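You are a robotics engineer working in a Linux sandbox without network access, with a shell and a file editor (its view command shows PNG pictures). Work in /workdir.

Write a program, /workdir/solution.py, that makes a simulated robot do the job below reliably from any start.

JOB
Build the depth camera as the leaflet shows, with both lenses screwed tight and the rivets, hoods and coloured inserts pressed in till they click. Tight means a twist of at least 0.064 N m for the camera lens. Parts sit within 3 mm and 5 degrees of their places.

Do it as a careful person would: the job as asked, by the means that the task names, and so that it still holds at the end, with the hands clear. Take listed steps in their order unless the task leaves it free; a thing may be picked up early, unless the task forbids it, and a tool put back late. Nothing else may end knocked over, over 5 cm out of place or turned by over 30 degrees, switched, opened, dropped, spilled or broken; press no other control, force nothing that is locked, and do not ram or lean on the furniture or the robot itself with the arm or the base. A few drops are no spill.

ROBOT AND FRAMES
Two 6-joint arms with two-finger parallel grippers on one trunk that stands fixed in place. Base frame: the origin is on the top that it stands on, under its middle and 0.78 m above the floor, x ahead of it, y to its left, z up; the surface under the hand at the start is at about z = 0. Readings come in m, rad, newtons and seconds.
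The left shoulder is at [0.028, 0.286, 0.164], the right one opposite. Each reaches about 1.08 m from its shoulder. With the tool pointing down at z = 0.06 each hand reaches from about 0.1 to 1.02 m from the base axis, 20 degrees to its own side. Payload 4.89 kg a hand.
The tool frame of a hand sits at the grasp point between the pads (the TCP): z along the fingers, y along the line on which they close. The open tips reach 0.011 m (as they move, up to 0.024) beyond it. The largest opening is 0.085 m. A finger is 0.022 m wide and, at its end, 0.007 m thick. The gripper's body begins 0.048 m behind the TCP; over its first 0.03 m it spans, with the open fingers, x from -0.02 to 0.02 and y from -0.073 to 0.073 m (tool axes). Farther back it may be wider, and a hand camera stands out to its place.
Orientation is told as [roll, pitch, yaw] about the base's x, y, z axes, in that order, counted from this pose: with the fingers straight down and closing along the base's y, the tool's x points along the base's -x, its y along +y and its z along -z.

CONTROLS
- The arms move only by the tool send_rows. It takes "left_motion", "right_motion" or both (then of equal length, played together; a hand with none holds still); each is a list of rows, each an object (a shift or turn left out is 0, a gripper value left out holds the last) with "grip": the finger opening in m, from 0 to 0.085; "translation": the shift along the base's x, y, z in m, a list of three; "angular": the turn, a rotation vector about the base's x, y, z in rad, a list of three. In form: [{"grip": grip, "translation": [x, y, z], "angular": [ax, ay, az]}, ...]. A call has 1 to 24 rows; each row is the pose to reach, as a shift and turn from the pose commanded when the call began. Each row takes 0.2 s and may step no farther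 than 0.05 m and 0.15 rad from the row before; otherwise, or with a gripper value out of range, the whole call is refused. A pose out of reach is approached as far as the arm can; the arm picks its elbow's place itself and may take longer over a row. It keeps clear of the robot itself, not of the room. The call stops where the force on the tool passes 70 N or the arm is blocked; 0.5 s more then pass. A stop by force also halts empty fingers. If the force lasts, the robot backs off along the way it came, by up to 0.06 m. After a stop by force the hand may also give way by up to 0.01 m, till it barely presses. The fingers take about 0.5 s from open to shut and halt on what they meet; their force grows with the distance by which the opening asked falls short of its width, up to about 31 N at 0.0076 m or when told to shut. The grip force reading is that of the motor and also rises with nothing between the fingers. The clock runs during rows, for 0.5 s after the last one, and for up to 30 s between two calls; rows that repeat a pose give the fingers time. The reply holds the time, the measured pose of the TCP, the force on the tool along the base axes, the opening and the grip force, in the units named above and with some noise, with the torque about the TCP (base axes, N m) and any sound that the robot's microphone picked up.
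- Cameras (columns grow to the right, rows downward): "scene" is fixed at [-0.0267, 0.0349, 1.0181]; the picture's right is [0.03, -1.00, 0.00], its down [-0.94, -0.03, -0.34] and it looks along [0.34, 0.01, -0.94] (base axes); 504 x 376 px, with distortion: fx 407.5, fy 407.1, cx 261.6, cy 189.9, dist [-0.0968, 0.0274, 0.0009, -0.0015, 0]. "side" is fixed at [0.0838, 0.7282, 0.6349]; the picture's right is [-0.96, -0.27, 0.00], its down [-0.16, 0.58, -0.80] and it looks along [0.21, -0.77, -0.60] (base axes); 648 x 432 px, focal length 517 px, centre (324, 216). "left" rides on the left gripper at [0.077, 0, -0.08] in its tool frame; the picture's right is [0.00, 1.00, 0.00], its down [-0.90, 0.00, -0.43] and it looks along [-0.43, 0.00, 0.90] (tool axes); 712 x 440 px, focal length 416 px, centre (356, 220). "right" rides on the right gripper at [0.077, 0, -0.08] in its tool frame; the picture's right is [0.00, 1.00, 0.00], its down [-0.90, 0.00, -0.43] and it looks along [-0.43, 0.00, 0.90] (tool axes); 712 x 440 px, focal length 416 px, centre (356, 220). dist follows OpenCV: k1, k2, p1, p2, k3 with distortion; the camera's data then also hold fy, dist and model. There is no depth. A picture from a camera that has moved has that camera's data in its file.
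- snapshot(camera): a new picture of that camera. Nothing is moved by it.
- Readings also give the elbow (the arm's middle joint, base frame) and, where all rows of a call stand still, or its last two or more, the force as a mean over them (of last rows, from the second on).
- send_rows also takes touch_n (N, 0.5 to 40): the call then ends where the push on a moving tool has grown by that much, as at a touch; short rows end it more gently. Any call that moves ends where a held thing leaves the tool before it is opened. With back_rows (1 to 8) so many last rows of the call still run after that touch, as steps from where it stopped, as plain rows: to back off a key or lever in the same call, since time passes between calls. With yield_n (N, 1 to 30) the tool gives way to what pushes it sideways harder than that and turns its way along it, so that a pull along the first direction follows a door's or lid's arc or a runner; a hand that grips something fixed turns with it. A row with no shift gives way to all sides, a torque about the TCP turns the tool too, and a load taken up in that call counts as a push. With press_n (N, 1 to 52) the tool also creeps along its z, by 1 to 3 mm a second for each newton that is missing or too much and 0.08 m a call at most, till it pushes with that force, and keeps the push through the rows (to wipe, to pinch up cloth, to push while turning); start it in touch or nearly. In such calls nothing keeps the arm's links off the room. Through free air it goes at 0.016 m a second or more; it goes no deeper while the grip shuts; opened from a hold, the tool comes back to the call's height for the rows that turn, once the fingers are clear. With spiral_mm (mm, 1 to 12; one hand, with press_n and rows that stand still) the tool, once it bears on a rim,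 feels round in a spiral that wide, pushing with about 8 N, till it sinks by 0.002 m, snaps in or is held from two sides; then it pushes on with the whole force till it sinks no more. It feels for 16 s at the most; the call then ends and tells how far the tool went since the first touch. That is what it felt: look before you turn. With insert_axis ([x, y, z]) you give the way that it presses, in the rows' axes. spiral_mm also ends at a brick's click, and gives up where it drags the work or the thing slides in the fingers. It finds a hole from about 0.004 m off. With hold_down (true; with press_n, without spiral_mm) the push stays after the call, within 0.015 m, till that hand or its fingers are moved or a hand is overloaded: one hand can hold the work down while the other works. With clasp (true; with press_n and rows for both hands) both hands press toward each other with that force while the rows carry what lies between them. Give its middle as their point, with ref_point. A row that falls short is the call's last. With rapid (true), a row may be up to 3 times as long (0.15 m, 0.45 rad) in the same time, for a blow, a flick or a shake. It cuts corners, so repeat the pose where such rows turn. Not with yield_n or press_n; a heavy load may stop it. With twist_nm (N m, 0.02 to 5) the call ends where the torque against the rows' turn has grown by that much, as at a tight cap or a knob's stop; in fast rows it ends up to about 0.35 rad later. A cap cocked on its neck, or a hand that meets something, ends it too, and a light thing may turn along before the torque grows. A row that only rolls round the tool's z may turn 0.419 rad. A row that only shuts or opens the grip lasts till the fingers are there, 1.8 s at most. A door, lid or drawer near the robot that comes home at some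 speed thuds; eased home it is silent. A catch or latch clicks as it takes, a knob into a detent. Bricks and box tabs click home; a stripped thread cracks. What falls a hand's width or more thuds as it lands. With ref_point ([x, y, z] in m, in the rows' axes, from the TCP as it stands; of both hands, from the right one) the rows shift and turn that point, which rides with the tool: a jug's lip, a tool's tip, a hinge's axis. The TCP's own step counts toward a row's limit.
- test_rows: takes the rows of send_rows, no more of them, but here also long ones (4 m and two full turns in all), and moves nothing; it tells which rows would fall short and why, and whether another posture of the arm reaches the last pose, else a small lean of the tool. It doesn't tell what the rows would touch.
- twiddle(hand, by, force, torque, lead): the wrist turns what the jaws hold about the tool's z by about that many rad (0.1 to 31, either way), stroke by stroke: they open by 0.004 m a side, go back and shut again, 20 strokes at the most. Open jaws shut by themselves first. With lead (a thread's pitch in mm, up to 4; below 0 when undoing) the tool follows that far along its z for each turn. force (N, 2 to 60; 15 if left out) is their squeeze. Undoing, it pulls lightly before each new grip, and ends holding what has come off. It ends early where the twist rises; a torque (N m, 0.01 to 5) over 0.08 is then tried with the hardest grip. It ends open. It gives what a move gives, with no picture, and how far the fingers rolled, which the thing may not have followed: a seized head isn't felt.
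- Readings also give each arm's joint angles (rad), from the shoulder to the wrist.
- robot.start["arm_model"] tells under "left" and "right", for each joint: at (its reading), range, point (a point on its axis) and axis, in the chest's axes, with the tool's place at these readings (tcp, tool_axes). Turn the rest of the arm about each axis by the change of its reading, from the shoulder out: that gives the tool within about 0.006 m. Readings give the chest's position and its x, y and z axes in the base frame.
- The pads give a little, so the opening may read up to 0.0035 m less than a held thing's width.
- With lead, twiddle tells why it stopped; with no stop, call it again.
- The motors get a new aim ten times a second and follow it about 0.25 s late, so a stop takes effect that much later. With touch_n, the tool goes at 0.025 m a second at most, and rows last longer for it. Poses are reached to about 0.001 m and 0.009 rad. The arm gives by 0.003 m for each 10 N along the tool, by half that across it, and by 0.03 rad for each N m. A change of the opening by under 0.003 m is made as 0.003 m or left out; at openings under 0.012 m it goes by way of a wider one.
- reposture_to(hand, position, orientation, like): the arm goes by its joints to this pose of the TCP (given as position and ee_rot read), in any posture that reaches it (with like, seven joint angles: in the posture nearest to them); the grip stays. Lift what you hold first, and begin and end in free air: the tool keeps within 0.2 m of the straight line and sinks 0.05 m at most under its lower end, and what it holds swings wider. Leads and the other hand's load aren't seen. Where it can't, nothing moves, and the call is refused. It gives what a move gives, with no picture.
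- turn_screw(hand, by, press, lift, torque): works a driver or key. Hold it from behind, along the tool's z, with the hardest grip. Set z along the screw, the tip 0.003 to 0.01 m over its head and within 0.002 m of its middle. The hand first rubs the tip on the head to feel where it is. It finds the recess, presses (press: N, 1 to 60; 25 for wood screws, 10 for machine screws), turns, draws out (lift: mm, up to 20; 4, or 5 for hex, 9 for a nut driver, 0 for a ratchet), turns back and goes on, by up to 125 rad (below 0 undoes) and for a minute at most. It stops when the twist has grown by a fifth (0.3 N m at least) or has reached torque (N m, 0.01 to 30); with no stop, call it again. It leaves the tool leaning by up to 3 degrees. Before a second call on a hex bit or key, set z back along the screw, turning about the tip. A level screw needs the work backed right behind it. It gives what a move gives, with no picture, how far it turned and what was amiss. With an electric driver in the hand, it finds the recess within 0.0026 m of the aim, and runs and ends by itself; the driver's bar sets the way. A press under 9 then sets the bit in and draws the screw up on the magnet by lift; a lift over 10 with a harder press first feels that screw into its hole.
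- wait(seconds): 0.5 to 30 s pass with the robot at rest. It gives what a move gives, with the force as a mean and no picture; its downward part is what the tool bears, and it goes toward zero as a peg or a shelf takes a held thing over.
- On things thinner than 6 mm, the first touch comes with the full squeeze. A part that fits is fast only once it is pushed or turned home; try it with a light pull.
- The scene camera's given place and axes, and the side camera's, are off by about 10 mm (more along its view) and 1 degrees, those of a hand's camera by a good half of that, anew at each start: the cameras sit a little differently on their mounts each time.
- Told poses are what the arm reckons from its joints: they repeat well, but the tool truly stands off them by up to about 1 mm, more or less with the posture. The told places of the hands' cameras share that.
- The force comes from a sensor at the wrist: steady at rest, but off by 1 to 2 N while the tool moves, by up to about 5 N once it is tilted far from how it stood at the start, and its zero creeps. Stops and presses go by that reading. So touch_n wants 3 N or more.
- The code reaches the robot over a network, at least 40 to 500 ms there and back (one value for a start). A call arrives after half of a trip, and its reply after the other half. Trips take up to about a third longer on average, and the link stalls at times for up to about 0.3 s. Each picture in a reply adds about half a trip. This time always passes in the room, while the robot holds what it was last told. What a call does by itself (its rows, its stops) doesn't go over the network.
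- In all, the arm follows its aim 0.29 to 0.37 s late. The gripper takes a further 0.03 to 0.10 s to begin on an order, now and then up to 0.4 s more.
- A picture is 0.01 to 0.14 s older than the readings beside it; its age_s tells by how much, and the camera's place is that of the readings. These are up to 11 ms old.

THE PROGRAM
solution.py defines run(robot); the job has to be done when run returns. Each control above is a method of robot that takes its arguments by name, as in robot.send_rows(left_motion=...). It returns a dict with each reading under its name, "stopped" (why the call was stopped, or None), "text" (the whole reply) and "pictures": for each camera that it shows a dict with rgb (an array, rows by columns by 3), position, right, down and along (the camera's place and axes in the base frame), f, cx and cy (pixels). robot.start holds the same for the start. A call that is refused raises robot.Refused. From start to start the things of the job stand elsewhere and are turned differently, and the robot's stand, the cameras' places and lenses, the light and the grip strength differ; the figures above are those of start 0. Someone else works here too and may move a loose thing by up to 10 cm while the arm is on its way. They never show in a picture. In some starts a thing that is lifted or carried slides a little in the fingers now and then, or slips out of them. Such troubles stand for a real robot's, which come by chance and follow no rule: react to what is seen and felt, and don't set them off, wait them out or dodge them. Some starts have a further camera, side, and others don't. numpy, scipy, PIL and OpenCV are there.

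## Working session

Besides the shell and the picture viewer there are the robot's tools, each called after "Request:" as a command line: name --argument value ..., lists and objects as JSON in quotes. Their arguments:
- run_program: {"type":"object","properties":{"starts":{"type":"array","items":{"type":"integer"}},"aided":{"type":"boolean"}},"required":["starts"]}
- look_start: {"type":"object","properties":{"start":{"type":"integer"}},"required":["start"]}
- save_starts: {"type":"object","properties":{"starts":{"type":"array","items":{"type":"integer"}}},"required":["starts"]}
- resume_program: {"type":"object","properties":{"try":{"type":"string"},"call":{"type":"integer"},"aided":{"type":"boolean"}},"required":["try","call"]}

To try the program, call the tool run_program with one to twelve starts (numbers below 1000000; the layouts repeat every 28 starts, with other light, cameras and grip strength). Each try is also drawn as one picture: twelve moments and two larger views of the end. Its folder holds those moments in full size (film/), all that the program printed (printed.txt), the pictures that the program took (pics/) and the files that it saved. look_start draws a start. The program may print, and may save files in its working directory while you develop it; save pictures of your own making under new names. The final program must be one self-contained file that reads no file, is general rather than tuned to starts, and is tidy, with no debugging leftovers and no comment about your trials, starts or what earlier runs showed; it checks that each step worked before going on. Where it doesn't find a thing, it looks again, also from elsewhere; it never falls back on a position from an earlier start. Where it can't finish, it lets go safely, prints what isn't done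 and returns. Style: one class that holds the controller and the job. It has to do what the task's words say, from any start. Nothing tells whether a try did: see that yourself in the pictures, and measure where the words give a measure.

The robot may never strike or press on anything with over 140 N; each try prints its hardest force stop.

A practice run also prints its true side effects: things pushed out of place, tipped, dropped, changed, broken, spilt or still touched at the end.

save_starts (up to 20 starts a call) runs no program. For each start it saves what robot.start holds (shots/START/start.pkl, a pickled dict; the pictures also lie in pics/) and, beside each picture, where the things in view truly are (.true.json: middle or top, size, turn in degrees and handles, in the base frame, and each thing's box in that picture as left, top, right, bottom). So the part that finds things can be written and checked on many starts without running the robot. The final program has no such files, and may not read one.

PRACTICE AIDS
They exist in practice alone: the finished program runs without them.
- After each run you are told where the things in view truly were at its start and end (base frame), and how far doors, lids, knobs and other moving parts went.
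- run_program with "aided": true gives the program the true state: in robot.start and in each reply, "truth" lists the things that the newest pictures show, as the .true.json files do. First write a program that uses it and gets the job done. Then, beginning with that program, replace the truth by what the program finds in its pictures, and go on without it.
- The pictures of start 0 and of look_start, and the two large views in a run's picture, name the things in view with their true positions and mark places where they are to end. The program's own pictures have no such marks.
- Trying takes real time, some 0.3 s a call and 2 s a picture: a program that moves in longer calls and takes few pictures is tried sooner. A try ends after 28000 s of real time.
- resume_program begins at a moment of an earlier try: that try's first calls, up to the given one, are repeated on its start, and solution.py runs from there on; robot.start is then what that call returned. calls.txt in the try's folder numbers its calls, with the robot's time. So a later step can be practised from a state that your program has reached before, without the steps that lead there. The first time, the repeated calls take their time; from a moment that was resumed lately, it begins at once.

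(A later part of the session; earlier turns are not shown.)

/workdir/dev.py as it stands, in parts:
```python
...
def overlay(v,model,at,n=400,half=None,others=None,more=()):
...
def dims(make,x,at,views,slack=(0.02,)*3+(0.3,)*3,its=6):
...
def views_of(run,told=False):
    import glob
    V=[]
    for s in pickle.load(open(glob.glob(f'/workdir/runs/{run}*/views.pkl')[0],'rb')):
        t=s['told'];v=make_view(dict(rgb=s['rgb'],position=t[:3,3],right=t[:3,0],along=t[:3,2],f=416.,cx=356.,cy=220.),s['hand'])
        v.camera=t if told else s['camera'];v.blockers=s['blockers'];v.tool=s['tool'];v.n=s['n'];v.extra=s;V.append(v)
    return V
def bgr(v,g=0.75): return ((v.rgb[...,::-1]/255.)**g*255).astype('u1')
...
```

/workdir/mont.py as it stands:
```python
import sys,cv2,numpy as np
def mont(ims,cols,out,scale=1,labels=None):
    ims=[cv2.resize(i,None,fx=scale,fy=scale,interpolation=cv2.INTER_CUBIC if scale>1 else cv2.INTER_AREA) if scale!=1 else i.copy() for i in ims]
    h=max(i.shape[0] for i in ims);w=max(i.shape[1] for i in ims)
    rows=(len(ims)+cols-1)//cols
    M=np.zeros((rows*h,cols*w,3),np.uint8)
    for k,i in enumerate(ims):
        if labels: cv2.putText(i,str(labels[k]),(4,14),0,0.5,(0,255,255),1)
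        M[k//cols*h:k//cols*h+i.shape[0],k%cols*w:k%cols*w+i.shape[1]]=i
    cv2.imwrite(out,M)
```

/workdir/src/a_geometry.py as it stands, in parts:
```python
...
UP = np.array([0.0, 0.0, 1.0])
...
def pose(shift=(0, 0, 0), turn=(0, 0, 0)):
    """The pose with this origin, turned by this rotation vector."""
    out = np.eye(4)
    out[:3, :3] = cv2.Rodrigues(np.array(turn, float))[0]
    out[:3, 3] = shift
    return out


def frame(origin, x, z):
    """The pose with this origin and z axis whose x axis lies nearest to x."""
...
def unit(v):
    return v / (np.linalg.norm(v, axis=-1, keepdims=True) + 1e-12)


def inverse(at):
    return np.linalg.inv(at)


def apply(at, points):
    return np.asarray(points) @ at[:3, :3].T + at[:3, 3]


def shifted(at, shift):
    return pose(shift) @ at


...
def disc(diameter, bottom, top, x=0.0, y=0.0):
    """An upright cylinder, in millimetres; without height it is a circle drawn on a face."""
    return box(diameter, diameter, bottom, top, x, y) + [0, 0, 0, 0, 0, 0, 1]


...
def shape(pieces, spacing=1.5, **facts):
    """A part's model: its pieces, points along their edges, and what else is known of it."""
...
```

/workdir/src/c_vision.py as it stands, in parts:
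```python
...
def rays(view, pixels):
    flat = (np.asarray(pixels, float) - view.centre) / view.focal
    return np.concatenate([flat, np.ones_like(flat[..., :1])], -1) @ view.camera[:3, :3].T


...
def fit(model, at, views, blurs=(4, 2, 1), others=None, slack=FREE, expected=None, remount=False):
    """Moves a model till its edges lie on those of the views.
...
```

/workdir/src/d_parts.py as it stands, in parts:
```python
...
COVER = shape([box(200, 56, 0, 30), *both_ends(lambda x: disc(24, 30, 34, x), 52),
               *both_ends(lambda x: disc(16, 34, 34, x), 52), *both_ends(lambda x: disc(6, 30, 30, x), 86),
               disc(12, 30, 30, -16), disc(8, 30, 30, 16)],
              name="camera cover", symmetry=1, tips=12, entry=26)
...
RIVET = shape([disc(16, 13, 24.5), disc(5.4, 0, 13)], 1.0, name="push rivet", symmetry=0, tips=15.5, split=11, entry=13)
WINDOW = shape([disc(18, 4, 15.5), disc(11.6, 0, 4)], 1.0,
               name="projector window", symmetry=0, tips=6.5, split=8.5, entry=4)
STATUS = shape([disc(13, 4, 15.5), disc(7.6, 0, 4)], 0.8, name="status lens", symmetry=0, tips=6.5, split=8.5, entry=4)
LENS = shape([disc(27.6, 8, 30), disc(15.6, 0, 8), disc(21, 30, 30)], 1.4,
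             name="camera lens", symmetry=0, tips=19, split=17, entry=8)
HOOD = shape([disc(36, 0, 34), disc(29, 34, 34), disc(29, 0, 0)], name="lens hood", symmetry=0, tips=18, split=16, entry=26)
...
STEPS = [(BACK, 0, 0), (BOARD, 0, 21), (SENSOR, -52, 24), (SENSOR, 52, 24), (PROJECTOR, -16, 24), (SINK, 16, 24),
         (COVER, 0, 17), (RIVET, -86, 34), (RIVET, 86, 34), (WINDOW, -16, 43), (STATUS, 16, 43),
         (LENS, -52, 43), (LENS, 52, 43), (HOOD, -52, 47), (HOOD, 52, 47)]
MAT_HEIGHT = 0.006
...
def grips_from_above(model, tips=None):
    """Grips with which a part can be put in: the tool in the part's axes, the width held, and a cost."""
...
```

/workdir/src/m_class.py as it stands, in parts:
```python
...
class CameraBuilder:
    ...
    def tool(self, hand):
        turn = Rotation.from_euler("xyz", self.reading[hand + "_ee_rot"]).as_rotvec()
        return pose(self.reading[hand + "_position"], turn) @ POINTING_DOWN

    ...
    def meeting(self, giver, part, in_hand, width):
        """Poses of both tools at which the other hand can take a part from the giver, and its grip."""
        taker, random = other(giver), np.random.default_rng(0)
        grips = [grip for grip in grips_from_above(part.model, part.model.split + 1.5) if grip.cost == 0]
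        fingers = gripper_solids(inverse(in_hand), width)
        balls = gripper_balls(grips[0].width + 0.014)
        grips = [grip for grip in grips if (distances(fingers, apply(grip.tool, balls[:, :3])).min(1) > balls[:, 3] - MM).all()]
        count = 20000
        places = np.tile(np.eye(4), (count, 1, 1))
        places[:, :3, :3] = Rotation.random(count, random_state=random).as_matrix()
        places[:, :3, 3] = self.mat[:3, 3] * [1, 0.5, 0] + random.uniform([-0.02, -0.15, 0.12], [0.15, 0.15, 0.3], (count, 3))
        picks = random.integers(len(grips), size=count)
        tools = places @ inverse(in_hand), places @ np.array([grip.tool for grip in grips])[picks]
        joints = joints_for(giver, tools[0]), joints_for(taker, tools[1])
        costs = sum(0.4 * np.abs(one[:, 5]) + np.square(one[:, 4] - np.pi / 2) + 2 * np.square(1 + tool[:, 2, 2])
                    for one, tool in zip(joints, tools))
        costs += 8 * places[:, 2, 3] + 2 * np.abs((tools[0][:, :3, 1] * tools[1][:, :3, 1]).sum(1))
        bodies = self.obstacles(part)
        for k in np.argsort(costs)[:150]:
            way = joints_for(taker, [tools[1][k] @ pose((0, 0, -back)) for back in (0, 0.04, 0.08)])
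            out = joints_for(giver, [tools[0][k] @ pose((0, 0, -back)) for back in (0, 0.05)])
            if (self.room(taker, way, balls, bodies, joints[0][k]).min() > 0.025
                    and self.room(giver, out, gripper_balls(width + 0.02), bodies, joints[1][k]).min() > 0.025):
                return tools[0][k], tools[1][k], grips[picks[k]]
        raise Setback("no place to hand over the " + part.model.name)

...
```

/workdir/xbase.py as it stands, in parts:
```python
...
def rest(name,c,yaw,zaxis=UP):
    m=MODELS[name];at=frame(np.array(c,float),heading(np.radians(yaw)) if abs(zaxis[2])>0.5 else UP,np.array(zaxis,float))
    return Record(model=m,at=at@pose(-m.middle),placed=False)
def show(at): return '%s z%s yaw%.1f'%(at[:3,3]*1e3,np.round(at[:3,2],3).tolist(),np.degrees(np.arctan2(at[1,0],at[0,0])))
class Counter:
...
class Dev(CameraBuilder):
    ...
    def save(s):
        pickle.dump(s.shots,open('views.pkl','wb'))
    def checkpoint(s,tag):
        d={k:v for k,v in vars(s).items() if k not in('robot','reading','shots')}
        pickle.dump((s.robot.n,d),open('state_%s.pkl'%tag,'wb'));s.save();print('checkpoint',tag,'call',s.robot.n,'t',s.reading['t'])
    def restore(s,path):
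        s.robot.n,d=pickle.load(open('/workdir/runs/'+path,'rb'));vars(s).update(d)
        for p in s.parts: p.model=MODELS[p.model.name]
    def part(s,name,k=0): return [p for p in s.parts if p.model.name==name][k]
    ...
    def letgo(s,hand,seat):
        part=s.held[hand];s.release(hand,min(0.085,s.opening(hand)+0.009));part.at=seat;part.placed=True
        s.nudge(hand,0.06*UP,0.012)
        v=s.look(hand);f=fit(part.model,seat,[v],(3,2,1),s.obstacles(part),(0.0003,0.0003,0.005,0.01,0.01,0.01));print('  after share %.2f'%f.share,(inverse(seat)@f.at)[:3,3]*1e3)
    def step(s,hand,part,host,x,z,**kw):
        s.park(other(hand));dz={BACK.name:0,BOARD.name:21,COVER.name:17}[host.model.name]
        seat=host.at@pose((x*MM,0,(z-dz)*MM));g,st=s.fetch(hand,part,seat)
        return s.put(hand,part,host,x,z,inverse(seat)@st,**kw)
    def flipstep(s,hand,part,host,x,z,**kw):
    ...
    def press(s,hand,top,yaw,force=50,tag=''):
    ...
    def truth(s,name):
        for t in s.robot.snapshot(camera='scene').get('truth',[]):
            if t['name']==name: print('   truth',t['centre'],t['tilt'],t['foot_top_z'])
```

```bash
cd /workdir && cat xbase.py x5.py dev.py build.py
```

```text
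import pickle,time,os
np.set_printoptions(precision=2,suppress=True,linewidth=200)
MODELS={m.name:m for m,_,_ in STEPS}
def rest(name,c,yaw,zaxis=UP):
    m=MODELS[name];at=frame(np.array(c,float),heading(np.radians(yaw)) if abs(zaxis[2])>0.5 else UP,np.array(zaxis,float))
    return Record(model=m,at=at@pose(-m.middle),placed=False)
def show(at): return '%s z%s yaw%.1f'%(at[:3,3]*1e3,np.round(at[:3,2],3).tolist(),np.degrees(np.arctan2(at[1,0],at[0,0])))
class Counter:
    def __init__(s,r,n=0): s.r=r;s.n=n;s.start=r.start;s.Refused=r.Refused
    def __getattr__(s,k):
        def f(*a,**kw):
            s.n+=1;return getattr(s.r,k)(*a,**kw)
        return f
class Dev(CameraBuilder):
    shots=[]
    def look(s,hand):
        v=super().look(hand);s.shots.append(dict(hand=hand,rgb=v.rgb,told=v.told,camera=v.camera,blockers=v.blockers,tool=s.tool(hand),n=s.robot.n));return v
    def save(s):
        pickle.dump(s.shots,open('views.pkl','wb'))
    def checkpoint(s,tag):
        d={k:v for k,v in vars(s).items() if k not in('robot','reading','shots')}
        pickle.dump((s.robot.n,d),open('state_%s.pkl'%tag,'wb'));s.save();print('checkpoint',tag,'call',s.robot.n,'t',s.reading['t'])
    def restore(s,path):
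        s.robot.n,d=pickle.load(open('/workdir/runs/'+path,'rb'));vars(s).update(d)
        for p in s.parts: p.model=MODELS[p.model.name]
    def part(s,name,k=0): return [p for p in s.parts if p.model.name==name][k]
    def start0(s):
        s.mat=pose((0.342,-0.018,0),(0,0,-np.pi/2))
        s.fixtures=[solids([box(660,260,0,6)],s.mat),solids([box(120,24,0,13)],pose((0.257,-0.2636,0.006),(0,0,np.pi/2))),
          solids([box(10,420,0,306,5)],pose((0.478,0.2,0),(0,np.radians(30),0))),solids([box(300,600,0,110,700,-320)],pose())]
        D=-UP
        s.parts=[rest('camera back',[0.244,0.001,0.026],-20),rest('circuit board',[0.432,0.102,0.018],-90),rest('image sensor',[0.344,0.134,0.015],-56),rest('image sensor',[0.439,0.32,0.013],7),
         rest('dot projector',[0.192,0.173,0.009],0,[1,0,0]),rest('heat sink',[0.232,0.227,0.015],136),rest('camera cover',[0.476,-0.187,0.023],88),
         rest('push rivet',[0.373,-0.236,0.019],0,D),rest('push rivet',[0.423,-0.229,0.019],0,D),rest('projector window',[0.326,0.233,0.014],0),rest('status lens',[0.199,-0.183,0.006],0,-heading(0.3)),
         rest('camera lens',[0.287,-0.183,0.021],0),rest('camera lens',[0.464,-0.345,0.021],0),rest('lens hood',[0.22,0.316,0.021],0),rest('lens hood',[0.216,-0.31,0.023],0)]
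    def best_grip(s,hand,part,seat=None,grips=None,extra=0.016):
        G=grips or grips_from_above(part.model);T=[part.at@g.tool for g in G]
        gaps=s.reachable(hand,T,G[0].width,min(G[0].width+extra,.085),s.obstacles(part));Q=joints_for(hand,T)
        order=sorted([k for k in range(len(G)) if gaps[k]>0.0008],key=lambda k:G[k].cost+2*np.arccos(-T[k][2,2])+0.3*abs(Q[k,5]-Q[k,0])-40*min(gaps[k],.01))
        for k in order:
            if seat is None: return G[k],None
            S=[seat@t for t in turns_of(part.model)];TS=[x@G[k].tool for x in S]
            g2=s.reachable(hand,TS,G[0].width,G[0].width+0.008,s.obstacles(part,*[p for p in s.parts if p.placed and p.model in(BACK,BOARD)]));Q2=joints_for(hand,TS)
            ok=[j for j in range(len(S)) if g2[j]>0.001]
            if ok: return G[k],S[min(ok,key=lambda j:0.3*abs(Q2[j,5]-Q2[j,0])+3*abs(TS[j][:3,1]@seat[:3,0]))]
        return None,None
    def fetch(s,hand,part,seat=None,grips=None):
        g,_=s.best_grip(hand,part,seat,grips);op=min(g.width+0.016,.085)
        s.grip(hand,0.085 if g.width>0.04 else op)
        views,f=s.measure(hand,part,part.at@g.tool,getattr(part,'slack',(0.02,0.02,0.02,0.0005,0.0005,0.3) if abs(part.at[2,2])>0.5 else (0.02,0.02,0.02,0.3,0.0005,0.0005)));print(part.model.name,len(views),'share %.2f'%f.share,show(f.at));part.at=f.at
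        g,st=s.best_grip(hand,part,seat,grips);s.take(hand,part,g,op);return g,st
    def inhand(s,hand,view,slack=(0.0003,0.002,0.0002,0.01,0.01,0.01)):
        part=s.held[hand];T=s.tool(hand)
        f=fit(part.model,T@part.in_hand,[view],(3,2,1,1),None,slack)
        new=inverse(T)@f.at;print('  in hand share %.2f'%f.share,'shift',(apply(new,part.model.middle)-apply(part.in_hand,part.model.middle))*1e3,'turn',turn_between(part.in_hand,new)*1e3,'mid',apply(new,part.model.middle)*1e3);part.in_hand=new
    def state(s,hand,seat,tag=''):
        p=s.held[hand];R=s.reading
        print('  ',tag,(inverse(seat)@s.tool(hand)@p.in_hand)[:3,3]*1e3 if p else s.tool(hand)[:3,3]*1e3,'F',np.array(R[hand+'_force']),'M',np.array(R[hand+'_moment'])*100,(R['stopped'] or '')[:70],s.sound())
    def sound(s):
        return {k:v for k,v in s.reading.items() if 'sound' in k or 'hear' in k} or ''
    def put(s,hand,part,host,x,z,turn,aside=0.06,depth=0.002,touch=4):
        m=part.model;dz={BACK.name:0,BOARD.name:21,COVER.name:17}[host.model.name]
        seat=lambda: host.at@pose((x*MM,0,(z-dz)*MM))@turn
        T=lambda up: shifted(seat()@inverse(part.in_hand),up*UP)
        up=m.entry*MM+0.025;long=m.size[0]>0.1
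        offs=[(0.0,-.11,0.03),(0.0,.11,0.03)] if long else [(0,aside,0.02),(-0.025,0,0.012)]
        views=s.look_from(hand,[shifted(T(up+c),T(0)[:3,0]*a+T(0)[:3,1]*b) for a,b,c in offs])
        s.inhand(hand,views[-1],(0.001,0.002,0.001,0.03,0.03,0.03) if long else (0.0003,0.001,0.0003,0.01,0.01,0.01))
        for v in views: v.blockers=joined([v.blockers,solids(m.pieces,v.told@inverse(CAMERA_MOUNT)@part.in_hand)])
        f=fit(host.model,host.at,views,(4,2,1,1),s.obstacles(host),(0.01,0.01,0.002,0.0005,0.0005,0.1));print('  host share %.2f'%f.share,show(f.at),len(views))
        if host.model is BACK:
            f=fit(POSTS,f.at,views,(2,1,1),joined([s.obstacles(host),solids(BACK.pieces[:2],f.at)]),(0.002,0.002,0.001,0.0003,0.0003,0.02));print('  posts share %.2f'%f.share,show(f.at))
        host.at=f.at
        s.travel(hand,T(m.entry*MM+0.015))
        for up in (0.003,):
            s.glide(hand,T(m.entry*MM+up),0.004);n=s.robot.n;s.settle(hand,T(0),part.in_hand[:3,3]);print(s.robot.n-n,'   resid',(s.tool(hand)@part.in_hand)[:3,3]*1e3-seat()[:3,3]*1e3,turn_between(T(0),s.tool(hand))*1e3)
        s.look(hand);s.state(hand,seat(),'above')
        s.nudge(hand,-(m.entry*MM+0.003+depth)*UP,0.0015,touch_n=touch);s.state(hand,seat(),'down')
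        return seat()
    def letgo(s,hand,seat):
        part=s.held[hand];s.release(hand,min(0.085,s.opening(hand)+0.009));part.at=seat;part.placed=True
        s.nudge(hand,0.06*UP,0.012)
        v=s.look(hand);f=fit(part.model,seat,[v],(3,2,1),s.obstacles(part),(0.0003,0.0003,0.005,0.01,0.01,0.01));print('  after share %.2f'%f.share,(inverse(seat)@f.at)[:3,3]*1e3)
    def step(s,hand,part,host,x,z,**kw):
        s.park(other(hand));dz={BACK.name:0,BOARD.name:21,COVER.name:17}[host.model.name]
        seat=host.at@pose((x*MM,0,(z-dz)*MM));g,st=s.fetch(hand,part,seat)
        return s.put(hand,part,host,x,z,inverse(seat)@st,**kw)
    def flipstep(s,hand,part,host,x,z,**kw):
        s.park(other(hand));dz={BACK.name:0,BOARD.name:21,COVER.name:17}[host.model.name]
        s.fetch(hand,part,None,grips_from_below(part.model))
        taker,g=s.hand_over(hand);s.park(hand)
        s.inhand(taker,s.look(taker),(0.0005,0.001,0.0003,0.03,0.03,0.03))
        seat=host.at@pose((x*MM,0,(z-dz)*MM));S=[seat@t for t in turns_of(part.model)];TS=[a@inverse(part.in_hand) for a in S]
        g2=s.reachable(taker,TS,g.width,g.width+0.008,s.obstacles(part,*[p for p in s.parts if p.placed and p.model in(BACK,BOARD)]));Q2=joints_for(taker,TS)
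        st=S[min([j for j in range(len(S)) if g2[j]>0.001],key=lambda j:0.3*abs(Q2[j,5]-Q2[j,0])+3*abs(TS[j][:3,1]@seat[:3,0]))]
        return taker,s.put(taker,part,host,x,z,inverse(seat)@st,**kw)
    def press(s,hand,top,yaw,force=50,tag=''):
        T=tool_down(top+UP*tip_reach(0),yaw);s.travel(hand,shifted(T,0.02*UP),0.0);s.nudge(hand,-0.014*UP)
        z=lambda:(s.tool(hand)[2,3]-T[2,3])*1e3
        s.nudge(hand,-0.012*UP,0.001,touch_n=3);out=['touch %.1f'%z()]
        for k in range(16):
            s.nudge(hand,-0.0012*UP);f=s.reading[hand+'_force'][2];tx=s.reading['text'].split('chest axes')[1].split('\n',1)
            out.append('%.1f:%.0fN%s'%(z(),f,tx[1] if len(tx)>1 else ''))
            if f>force: break
        print(' press',tag,' '.join(out),[k for k in s.reading if 'left' not in k and 'right' not in k and k not in('stopped','text','t','pictures','chest position','chest axes')])
        s.glide(hand,shifted(T,0.05*UP))
    def truth(s,name):
        for t in s.robot.snapshot(camera='scene').get('truth',[]):
            if t['name']==name: print('   truth',t['centre'],t['tilt'],t['foot_top_z'])
def run(robot):
    b=Dev(Counter(robot));b.restore('009_start0/state_sink.pkl');b.robot.n=166
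    try:
        b.aim={h:b.tool(h) for h in HANDS}
        back=b.part('camera back');board=b.part('circuit board');cover=b.part('camera cover')
        b.fixtures[3]=solids([box(300,600,0,110,740,-320)],pose())
        cover.at=pose([0.476,-0.187,0.023],(0,0,np.radians(88)))@pose(turn=(np.radians(11),0,0))@pose((0,0,-0.017));cover.slack=FREE
        b.part('dot projector').at=rest('dot projector',[0.192,0.173,0.009],0,[-1,0,0]).at
        seat=b.step('right',cover,back,0,17);b.letgo('right',seat);b.truth('camera cover')
        b.checkpoint('cover')
        h,seat=b.flipstep('right',b.part('push rivet',0),cover,-86,34);b.letgo(h,seat)
        b.press(h,apply(seat,[0,0,0.025]),np.pi/2,tag='rivet')
        b.checkpoint('rivet')
    finally: b.save()
import sys,pickle,time,glob
for f in sorted(glob.glob('/workdir/src/[a-y]_*.py')): exec(compile(open(f).read(),f,'exec'))
from mont import mont
np.set_printoptions(precision=3,suppress=True,linewidth=200)
def loadviews(run,cal):
    S=pickle.load(open(f'runs/{run}/shots.pkl','rb')); y=np.load(cal);V=[]
    for s in S:
        v=make_view(s,s['hand']);x=y[:6] if s['hand']=='left' else y[6:12]
        v.camera=v.told@pose(x[3:],x[:3]);v.tag=s['tag'];v.read=s['read'];v.truth=s['truth'];V.append(v)
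    return V
def overlay(v,model,at,n=400,half=None,others=None,more=()):
    e=outline(model,at,v,others);c=project(v,apply(at,model.middle))
    half=half or model.radius*1.15*416/np.linalg.norm(apply(at,model.middle)-v.camera[:3,3])
    k=n/(2*half);u,w=np.meshgrid(np.arange(n),np.arange(n))
    im=cv2.remap(np.ascontiguousarray(v.rgb[...,::-1]),((u-n/2)/k+c[0]).astype('f4'),((w-n/2)/k+c[1]).astype('f4'),cv2.INTER_CUBIC)
    im=((im/255.)**0.65*255).astype('u1')
    for ee in [e]+[outline(m,a,v,others) for m,a in more]:
      for p in ee.pixels: cv2.circle(im,tuple((((p-c)*k+n/2)*8).astype(int)),8,(255,0,255),-1,cv2.LINE_AA,3)
    return im
def dims(make,x,at,views,slack=(0.02,)*3+(0.3,)*3,its=6):
    x=np.array(x,float);x0=x.copy();e0=at
    for it in range(its):
        m=make(*x);r=fit(m,at,views,(3,1.5,1) if it==0 else (1.5,1),slack=slack,expected=e0);at=r.at
        J=[];G=[];W=[];blur=1.8 if it<2 else 0.9
        for v in views:
            e=outline(m,at,v)
            if not len(e.points): continue
            o,c=edge_peaks(v,e.pixels,e.normals,5);g,t=match_edges(o,c,np.zeros(len(o)),blur)
            S=edge_slopes(v,apply(at,e.points),e.normals,apply(at,m.middle));cols=[]
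            P=np.array(m.pieces)[e.owners]
            for k in range(len(x)):
                y=x.copy();y[k]+=0.01;Q=np.array(make(*y).pieces)[e.owners]
                d=(Q[:,:3]+(e.points-P[:,:3])/(P[:,3:6]+1e-12)*Q[:,3:6]-e.points)/0.01
                cols.append((S[:,:3]*(d@at[:3,:3].T)).sum(1))
            J.append(np.c_[S,np.array(cols).T]);G.append(g);W.append(t*e.lengths)
        J=np.vstack(J);G=np.concatenate(G);W=np.concatenate(W)
        A=(J.T*W)@J+np.diag(np.r_[1/np.square(slack),np.ones(len(x))*0.5]);s=np.linalg.solve(A,(J.T*W)@G)
        x+=s[6:];pv=apply(at,m.middle);at=pose(pv+s[:3],s[3:6])@shifted(at,-pv)
    print(dict(zip(make.__code__.co_varnames,[float(a) for a in x.round(2)])),'share %.2f'%r.share,'at',at[:3,3]*1e3,'z',at[:3,2])
    return make(*x),at
exec(open('/workdir/xbase.py').read())
np.set_printoptions(precision=2,suppress=True,linewidth=200)
def views_of(run,told=False):
    import glob
    V=[]
    for s in pickle.load(open(glob.glob(f'/workdir/runs/{run}*/views.pkl')[0],'rb')):
        t=s['told'];v=make_view(dict(rgb=s['rgb'],position=t[:3,3],right=t[:3,0],along=t[:3,2],f=416.,cx=356.,cy=220.),s['hand'])
        v.camera=t if told else s['camera'];v.blockers=s['blockers'];v.tool=s['tool'];v.n=s['n'];v.extra=s;V.append(v)
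    return V
def bgr(v,g=0.75): return ((v.rgb[...,::-1]/255.)**g*255).astype('u1')
class Fake:
    class Refused(Exception): pass
    def __init__(s,start=0):
        s.start=dict(pickle.load(open(f'/workdir/shots/{start}/start.pkl','rb')));s.n=0
def offline(state=None,start=0):
    b=Dev(Fake(start))
    if state: b.restore(state)
    return b
def put_arm(b,h,q,op=0.085):
    T=arm_links(h,q)[0][0];b.aim[h]=T
    b.reading[h+'_position']=T[:3,3];b.reading[h+'_ee_rot']=Rotation.from_matrix((T@POINTING_DOWN.T)[:3,:3]).as_euler('xyz');b.reading[h+'_joint angles']=np.insert(q,2,0);b.reading[h+'_gripper_width']=op
import glob,sys
src=''.join(open(f).read() for f in sorted(glob.glob('/workdir/src/[a-y]_*.py')))
if len(sys.argv)>1: src+='\n\n'+''.join(open('/workdir/'+f).read()+'\n' for f in sys.argv[1:])
else: src+=open('/workdir/src/z_run.py').read()
open('/workdir/solution.py','w').write(src);compile(src,'s','exec');print(len(src.splitlines()),'lines')
```

```bash
cd /workdir && ls -t view | head -50; ls runs; ls runs/016_start0; tail -30 runs/016_start0/printed.txt; tail -5 runs/016_start0/calls.txt; cat truthtab.py mont.py
```

```text
a.png
b.png
c.png
scenes2.png
scenes1.png
scenes0.png
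003_start0
004_start0
005_start0
006_start0
007_start0
008_start0
009_start0
010_start0
011_start0
012_start0
013_start0
014_start0
015_start0
016_start0
calls.txt
film
film.png
pics
printed.txt
solution.py
state_cover.pkl
views.pkl
camera cover 3 share 0.76 [ 472.93 -188.24    5.95] z[0.18, 0.005, 0.984] yaw88.3
took camera cover None 0.0561 [0.5, 0.0, 0.6] [ 0.31 -0.03 -0.6 ] z[-0.0, 0.004, 1.0] yaw0.1
  in hand share 0.76 shift [-1.11 -0.11  0.99] turn [-8.85 -0.65 -1.01] mid [-1.42 -0.15 16.48]
  host share 0.77 [335.56 -29.28   7.42] z[-0.0, 0.0, 1.0] yaw-90.0 2
  posts share 0.54 [335.68 -29.6    6.25] z[-0.0, 0.0, 1.0] yaw-89.8
0    resid [-0.05 -0.13 28.97] [-0.   -1.52  0.6 ]
   above [ 0.14 -0.04 28.97] F [ 0.  -0.4 -1. ] M [7. 1. 0.]  
   down [-0.4  -0.15 -0.34] F [ 0.2 -0.6 -0.2] M [11.  3.  2.] stopped in row 22 (right hand): the force on the tool changed by as mu 
  after share 0.89 [-0.06  0.15  0.25]
   truth [0.336, -0.029, 0.041] 0 [0.024, 0.058]
checkpoint cover call 191 t 297.9
push rivet 2 share 0.69 [ 372.47 -236.74   30.77] z[-0.0, -0.0, -1.0] yaw-0.0
took push rivet None 0.0053 [0.4, 0.3, 1.5] [-0.   -0.06 -0.18] z[0.002, -0.001, 1.0] yaw0.1
  offered 3 0.6442010434205402 [-0.52  2.31 -0.95] z[0.076, -0.134, 0.988] yaw0.3
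None
  both 0.0155 [3.6, 2.0, -2.2] [3.3, -0.7, 0.9] [-0.14 -0.11 -0.44] z[0.001, -0.003, 1.0] yaw-0.0
  in hand share 0.42 shift [-0.08  0.33  0.07] turn [20.41 26.01 -0.17] mid [-0.04  0.46 25.16]
Traceback (most recent call last):
  File "solution.py", line 965, in run
    h,seat=b.flipstep('right',b.part('push rivet',0),cover,-86,34);b.letgo(h,seat)
           ~~~~~~~~~~^^^^^^^^^^^^^^^^^^^^^^^^^^^^^^^^^^^^^^^^^^^^^
  File "solution.py", line 939, in flipstep
    st=S[min([j for j in range(len(S)) if g2[j]>0.001],key=lambda j:0.3*abs(Q2[j,5]-Q2[j,0])+3*abs(TS[j][:3,1]@seat[:3,0]))]
         ~~~^^^^^^^^^^^^^^^^^^^^^^^^^^^^^^^^^^^^^^^^^^^^^^^^^^^^^^^^^^^^^^^^^^^^^^^^^^^^^^^^^^^^^^^^^^^^^^^^^^^^^^^^^^^^^^^
ValueError: min() iterable argument is empty
215 339.8 s send_rows
216 341.7 s send_rows
217 346.1 s send_rows
218 347.5 s send_rows
219 347.5 s snapshot
import json,glob,pickle,numpy as np
def things(s):
    out=[]
    for f in sorted(glob.glob(f'shots/{s}/pics/*.true.json')):
        for t in json.load(open(f))['things']:
            if not any(o['name']==t['name'] and o['centre']==t['centre'] for o in out): out.append(t)
    return out
if __name__=='__main__':
    import collections
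    D=collections.defaultdict(list)
    for s in range(28):
        T=things(s)
        b=[t for t in T if t['name']=='circuit board']
        for t in T: D[t['name']].append((s,t))
    for n,l in D.items():
        print(n,l[0][1]['size'],len(l))
        print('   ',' '.join(f"{s}:({t['centre'][0]*1000:.0f},{t['centre'][1]*1000:.0f},{t['centre'][2]*1000:.0f})y{t['yaw']:.0f}t{t['tilt']}" for s,t in l))
import sys,cv2,numpy as np
def mont(ims,cols,out,scale=1,labels=None):
    ims=[cv2.resize(i,None,fx=scale,fy=scale,interpolation=cv2.INTER_CUBIC if scale>1 else cv2.INTER_AREA) if scale!=1 else i.copy() for i in ims]
    h=max(i.shape[0] for i in ims);w=max(i.shape[1] for i in ims)
    rows=(len(ims)+cols-1)//cols
    M=np.zeros((rows*h,cols*w,3),np.uint8)
    for k,i in enumerate(ims):
        if labels: cv2.putText(i,str(labels[k]),(4,14),0,0.5,(0,255,255),1)
        M[k//cols*h:k//cols*h+i.shape[0],k%cols*w:k%cols*w+i.shape[1]]=i
    cv2.imwrite(out,M)
```

View /workdir/start0/pics/000_scene.png

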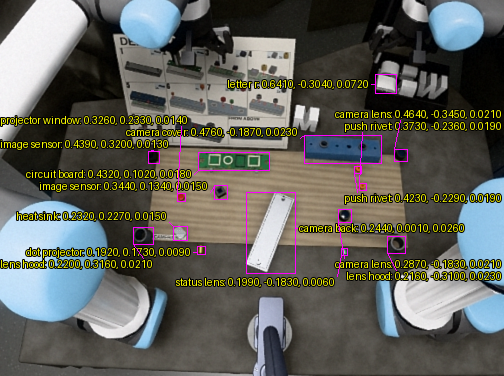

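```bash
cd /workdir && python - <<'E'
s=open('src/d_parts.py').read()
s=s.replace("""(COVER, 0, 17), (RIVET, -86, 34), (RIVET, 86, 34), (WINDOW, -16, 43), (STATUS, 16, 43),
         (LENS, -52, 43), (LENS, 52, 43), (HOOD, -52, 47), (HOOD, 52, 47)]""","""(COVER, 0, 18), (RIVET, -86, 35), (RIVET, 86, 35), (WINDOW, -16, 44), (STATUS, 16, 44),
         (LENS, -52, 44), (LENS, 52, 44), (HOOD, -52, 48), (HOOD, 52, 48)]""")
open('src/d_parts.py','w').write(s)
s=open('xbase.py').read()
s=s.replace("COVER.name:17","COVER.name:18")
open('xbase.py','w').write(s)
s=open('src/m_class.py').read()
s=s.replace("grips_from_above(part.model, part.model.split + 1.5)","grips_from_above(part.model, max(part.model.split + 1.5, part.model.tips))")
open('src/m_class.py','w').write(s)
E
cat > x6.py <<'E'
def run(robot):
    b=Dev(Counter(robot));b.restore('016_start0/state_cover.pkl')
    try:
        back=b.part('camera back');cover=b.part('camera cover')
        cover.at=shifted(cover.at,UP*(0.024-cover.at[2,3]))
        w=b.part('projector window')
        seat=b.step('left',w,cover,-16,44);b.truth('projector window');print(b.reading['text'][-600:])
        b.letgo('left',seat);b.truth('projector window')
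        b.press('left',apply(seat,[0,0,0.016]),0,tag='window');b.truth('projector window')
        b.checkpoint('window')
        h,seat=b.flipstep('right',b.part('push rivet',0),cover,-86,35);b.truth('push rivet');b.letgo(h,seat)
        b.press(h,apply(seat,[0,0,0.025]),0,tag='rivet');b.truth('push rivet')
        b.checkpoint('rivet')
    finally: b.save()
E
python build.py xbase.py x6.py
```

```text
969 lines
```

Request:
resume_program --try "016_start0" --call 191 --aided true

```text
start 0: the program ran to its end; ended at 466 s after 112 calls; force stops 0; side effects: none; picture: runs/017_start0/film.png
truly, at the start (base frame, m): camera back middle [0.244, 0.001, 0.026], turned -20.0 degrees; circuit board middle [0.432, 0.102, 0.018], turned -90.0 degrees; image sensor middle [0.439, 0.32, 0.013], turned 7.0 degrees; image sensor middle [0.344, 0.134, 0.015], turned -56.0 degrees; dot projector middle [0.192, 0.173, 0.009], turned -90.0 degrees; heat sink middle [0.232, 0.227, 0.015], turned 136.0 degrees; camera cover middle [0.476, -0.187, 0.023], turned 88.0 degrees; push rivet middle [0.423, -0.229, 0.019], turned -28.0 degrees; camera lens middle [0.287, -0.183, 0.021], turned -105.0 degrees; lens hood middle [0.22, 0.316, 0.021], turned -153.0 degrees; push rivet middle [0.373, -0.236, 0.019], turned -25.0 degrees; camera lens middle [0.464, -0.345, 0.021], turned 53.0 degrees; lens hood middle [0.216, -0.31, 0.023], turned -29.0 degrees; projector window middle [0.326, 0.233, 0.014], turned 38.0 degrees; status lens middle [0.199, -0.183, 0.006], turned 121.0 degrees; letter r middle [0.641, -0.304, 0.072], turned -101.0 degrees
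truly, at the end (base frame, m): camera back middle [0.336, -0.03, 0.027], turned -90.0 degrees; circuit board middle [0.335, -0.031, 0.031], turned -90.0 degrees; image sensor middle [0.335, -0.083, 0.039], turned 90.0 degrees; image sensor middle [0.335, 0.021, 0.039], turned 180.0 degrees; dot projector middle [0.192, 0.173, 0.009], turned -90.0 degrees; heat sink middle [0.334, -0.047, 0.039], turned -90.0 degrees; camera cover middle [0.335, -0.031, 0.041], turned -90.0 degrees; push rivet middle [0.423, -0.23, 0.019], turned -28.0 degrees; camera lens middle [0.287, -0.184, 0.021], turned -105.0 degrees; lens hood middle [0.22, 0.315, 0.021], turned -154.0 degrees; push rivet middle [0.325, 0.043, 0.061], turned -8.0 degrees; camera lens middle [0.464, -0.346, 0.021], turned 53.0 degrees; lens hood middle [0.216, -0.311, 0.023], turned -29.0 degrees; projector window middle [0.335, -0.015, 0.057], turned -52.0 degrees; status lens middle [0.199, -0.183, 0.006], turned 121.0 degrees; camera kit board middle [0.342, -0.019, 0.01], turned -90.0 degrees
.0] yaw-90.0 2
0    resid [-0.17 -0.06  7.35] [3.72 2.65 2.88]
   above [ 0.06 -0.17  7.35] F [ 0.  -0.1  0.8] M [ 3. -1.  1.]  
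   down [ 0.36  0.03 -0.75] F [-0.1  0.6  3.2] M [-6.  0.  2.]  
   truth [0.335, -0.013, 0.058] 0 [0.05, 0.066]
.0175
left_gripper_force: 30.9
left_joint angles: [0.744, 0.236, 0.0, 2.04, 2.269, 1.574, -0.822]
left_elbow: [0.128, 0.3481, 0.5769]
right_position: [0.1822, -0.2733, 0.6276]
right_ee_rot: [0.002, 0.0, -0.004]
right_force: [0.4, -0.4, 0.2]
right_moment: [0.06, 0.07, 0.01]
right_gripper_width: 0.0657
right_gripper_force: 0.1
right_joint angles: [0.098, -0.452, 0.0, 1.052, 0.6, 1.569, 0.099]
right_elbow: [-0.1251, -0.431, 0.5461]
left joints allow a turn about the tool's z of: [2.094, -3.84]
chest position: [0.0002, 0.0002, 0.1639]
chest axes: [[1.0, 0.0, 0.0], [0.0, 1.0, 0.0], [0.0, 0.0, 1.0]]
  after share 0.84 [-0.05 -0.18 -1.63]
   truth [0.335, -0.013, 0.058] 0 [0.05, 0.066]
 press window touch 0.0 -0.1:3N -0.2:6N -0.3:8N -0.2:10N -1.2:14Nheard: snap -1.2:16N -1.3:19N -1.3:21N -1.3:24N -1.4:26N -1.4:31N -1.5:33N -1.5:35N -1.5:38N -1.5:40N -1.6:43N ['truth']
   truth [0.336, -0.013, 0.057] 0 [0.049, 0.065]
checkpoint window call 238 t 363.0
push rivet 2 share 0.73 [ 372.77 -236.81   31.07] z[-0.0, -0.0, -1.0] yaw0.0
took push rivet None 0.0053 [0.7, 0.3, 1.4] [-0.06 -0.49  0.49] z[0.003, 0.0, 1.0] yaw0.0
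  offered 3 0.660447915341466 [-0.74  2.74 -0.73] z[0.049, -0.131, 0.99] yaw0.2
None
  both 0.0155 [3.7, 1.4, -2.1] [3.1, -0.3, 1.2] [ 0.39  0.07 -0.41] z[-0.005, -0.005, 1.0] yaw0.0
  in hand share 0.40 shift [0.26 0.15 0.05] turn [ 3.6  -4.98  0.02] mid [-0.01  0.03 28.13]
  in hand share 0.42 shift [-1.04  0.28  0.06] turn [-0.32  1.59 -0.  ] mid [-1.05  0.3  28.19]
  host share 0.85 [336.43 -29.09  23.6 ] z[0.0, 0.0, 1.0] yaw-90.2 2
2    resid [-0.02  0.1  16.68] [ 0.42 -5.43 -1.65]
   above [ 0.03 -0.09 16.68] F [ 0.4 -0.1  0.3] M [4. 5. 0.]  
   down [-0.27 -0.09 11.78] F [ 0.1 -0.2  1. ] M [ 2. -1.  1.] stopped in row 6 (left hand): the force on the tool changed by as much 
   truth [0.423, -0.229, 0.019] 180 [0.006, 0.031]
   truth [0.337, 0.057, 0.065] 7 [0.052, 0.079]
  after share 0.26 [0.08 0.04 1.16]
 press rivet touch -4.5 -4.6:3N -4.8:5N -4.9:8N -5.1:10N -5.5:12N -5.6:15N -6.2:16N -6.6:20N -6.6:22N -6.7:25N -6.7:28N -6.8:30N -6.9:33N -6.9:35N -7.0:38N -6.9:40N ['truth']
   truth [0.423, -0.23, 0.019] 180 [0.006, 0.031]
   truth [0.325, 0.043, 0.061] 92 [0.051, 0.071]
checkpoint rivet call 303 t 465.6
```

```bash
cd /workdir && cat > t.py <<'E'
from dev import *
V=views_of('017')
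print([(v.hand,v.n) for v in V])
mont([bgr(v) for v in V[-11:-2]],3,'view/a.png',0.8,[f'{v.hand} {v.n}' for v in V[-11:-2]])
E
python t.py
```

```text
[('left', 195), ('left', 197), ('left', 199), ('left', 206), ('left', 208), ('left', 211), ('left', 216), ('right', 242), ('right', 244), ('left', 255), ('left', 257), ('left', 259), ('left', 267), ('left', 270), ('left', 272), ('left', 277), ('left', 282)]
```

View /workdir/view/a.png

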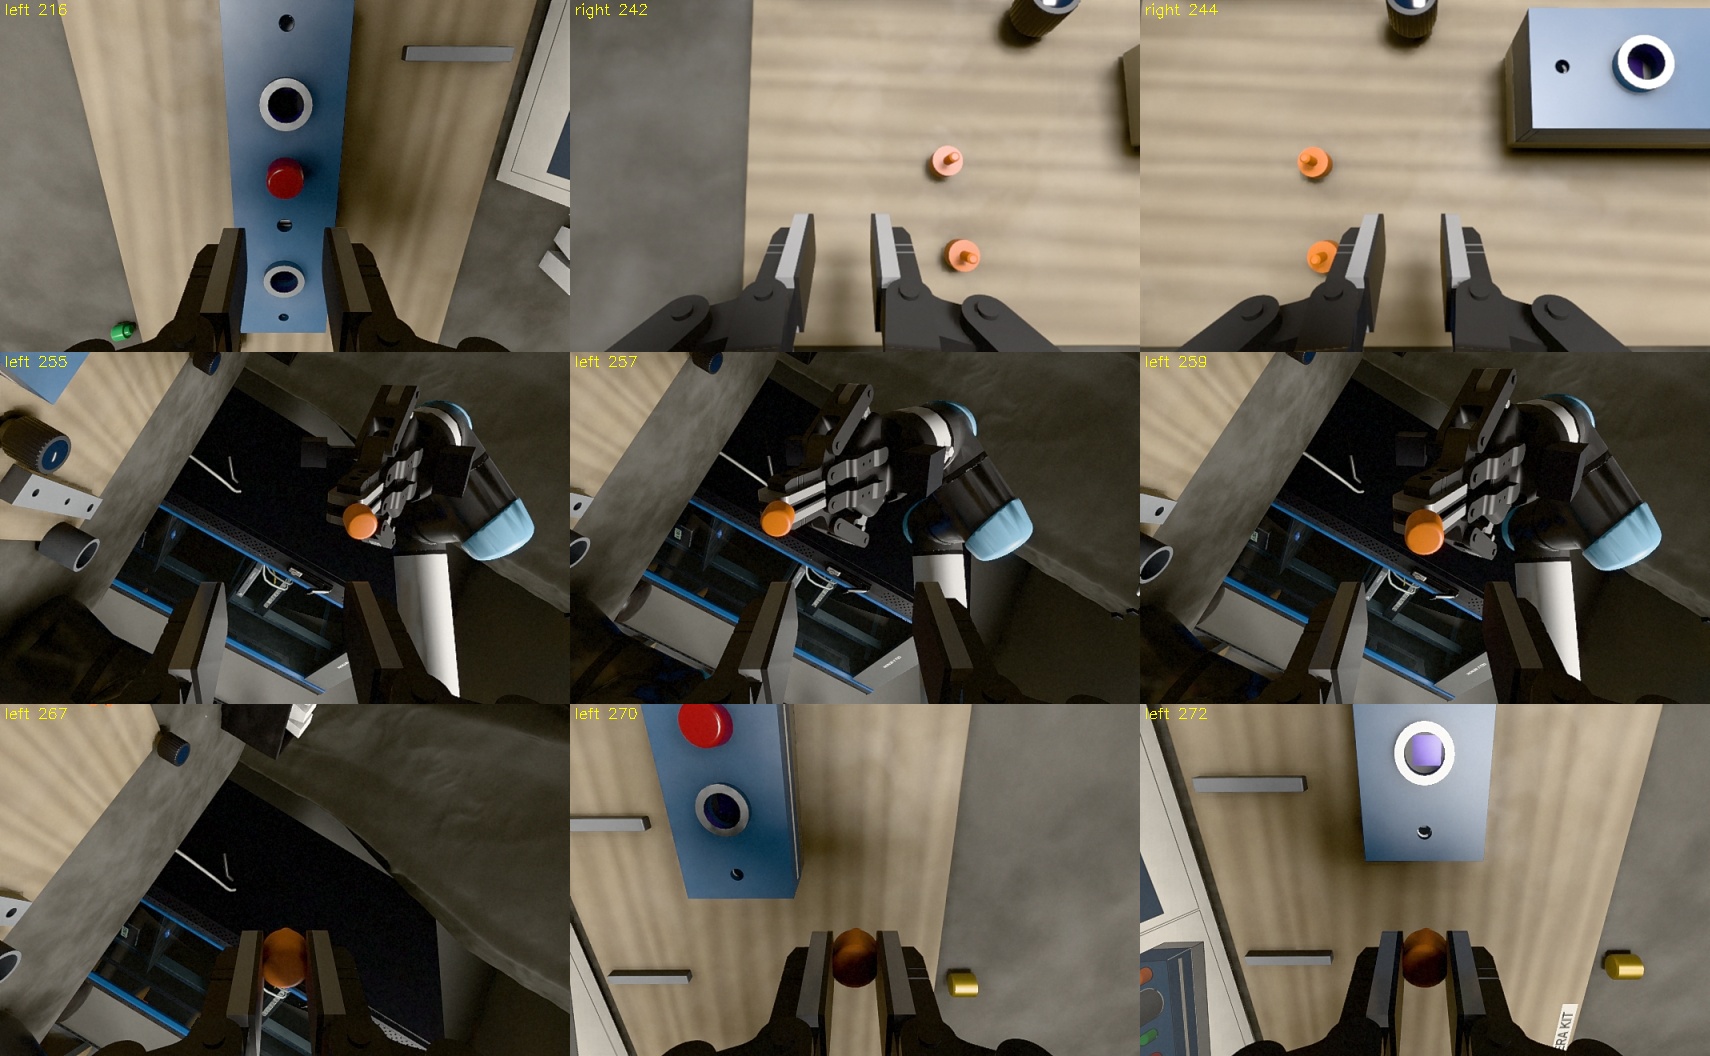

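```bash
cd /workdir && cat > t.py <<'E'
from dev import *
V=views_of('017')
W=[v for v in V if v.n in(255,257,259)]
# triangulate orange blob
A=[];B=[]
for v in W:
    r,g,b=np.moveaxis(v.rgb.astype(int),2,0);m=(r>110)&(r>1.6*g)&(g>b)
    m[:,:200]=0;ys,xs=np.nonzero(m);d=unit(rays(v,[xs.mean(),ys.mean()]));P=np.eye(3)-np.outer(d,d);A.append(P);B.append(P@v.camera[:3,3])
c=np.linalg.lstsq(np.vstack(A),np.concatenate(B),rcond=None)[0]
T=W[-1].tool@pose((0.01,0,0.035))
at=frame(c,T[:3,0],-T[:3,2])@pose((0,0,-0.019))
ims=[overlay(v,RIVET,at,400,45) for v in W]
f=fit(RIVET,at,W,(6,4,2,1,1),slack=(0.003,0.003,0.003,0.08,0.08,0.03));print(f.share,show(inverse(at)@f.at))
ims+=[overlay(v,RIVET,f.at,400,45) for v in W]
mont(ims,3,'view/a.png')
E
python t.py
```

```text
0.6601371287466555 [ 2.79  1.64 -3.8 ] z[-0.135, -0.047, 0.99] yaw-0.2
```

View /workdir/view/a.png

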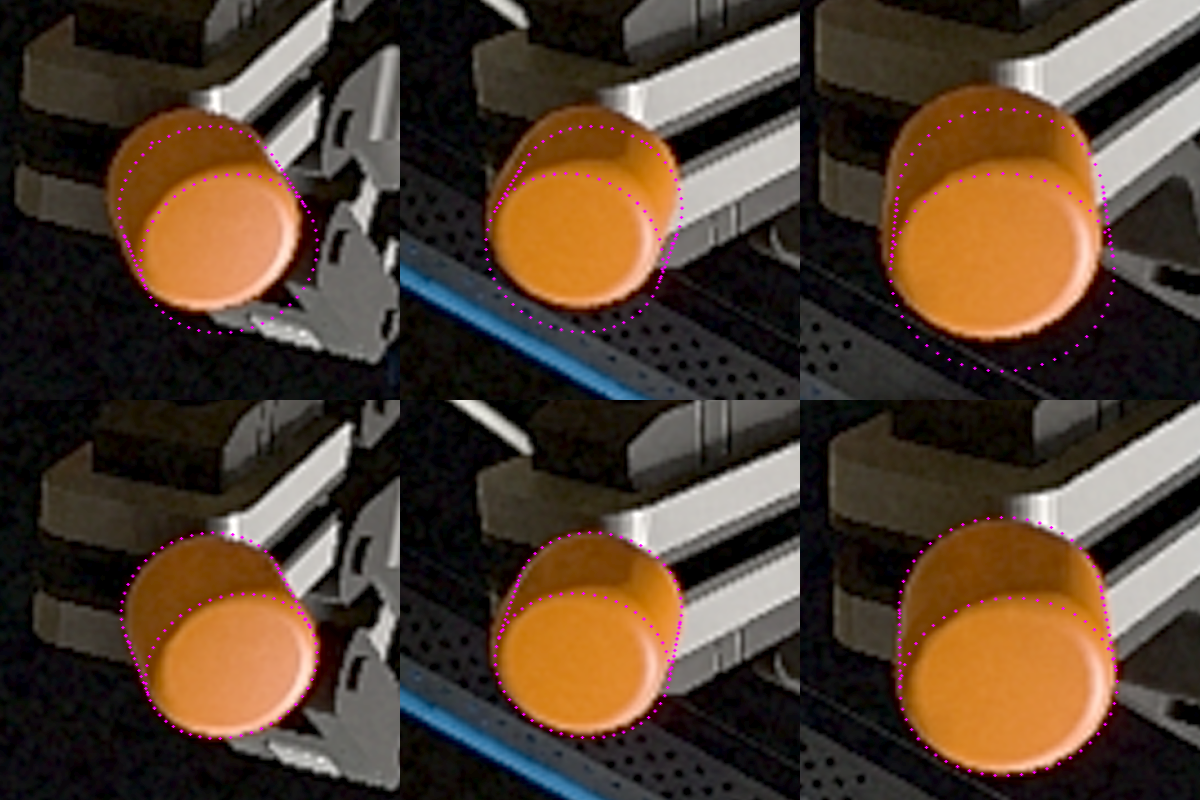

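```bash
cd /workdir && cat >> t.py <<'E'
mk=lambda d,h,dt: shape([disc(d,25-h,24.3),disc(dt,24.3,25)],1.0)
mk=lambda d,h: shape([disc(d,24.5-h,24.5)],1.0)
at0=frame(apply(f.at,[0,0,.019]),T[:3,0],-T[:3,2])@pose((0,0,-0.019))
m,a=dims(mk,[16,13],at0,W,(0.003,)*3+(1e-4,)*3)
ims=[overlay(v,m,a,400,45) for v in W]
U=[v for v in V if v.n in(242,244)]
at=rest('push rivet',[0.3727,-0.2368,0.0185],0,-UP).at
mk=lambda d,h,ds: shape([disc(d,24.5-h,24.5),disc(ds,0,24.5-h)],1.0)
m,a=dims(mk,[16,12,5.4],at,U,(0.003,)*3+(1e-4,)*3)
ims+=[overlay(v,m,a,400,45) for v in U]
v=[v for v in V if v.n==282][0];ims.append(overlay(v,m,pose((0.336,0.056,0.052)),400,60))
mont(ims,3,'view/a.png')
E
python t.py
```

```text
0.6601371287466555 [ 2.79  1.64 -3.8 ] z[-0.135, -0.047, 0.99] yaw-0.2
{'d': 15.97, 'h': 11.14} share 0.69 at [ 343.89 -145.93  206.3 ] z [-0.48  0.87  0.12]
{'d': 16.05, 'h': 9.62, 'ds': 4.45} share 0.79 at [ 372.74 -236.82   32.5 ] z [ 0. -0. -1.]
```

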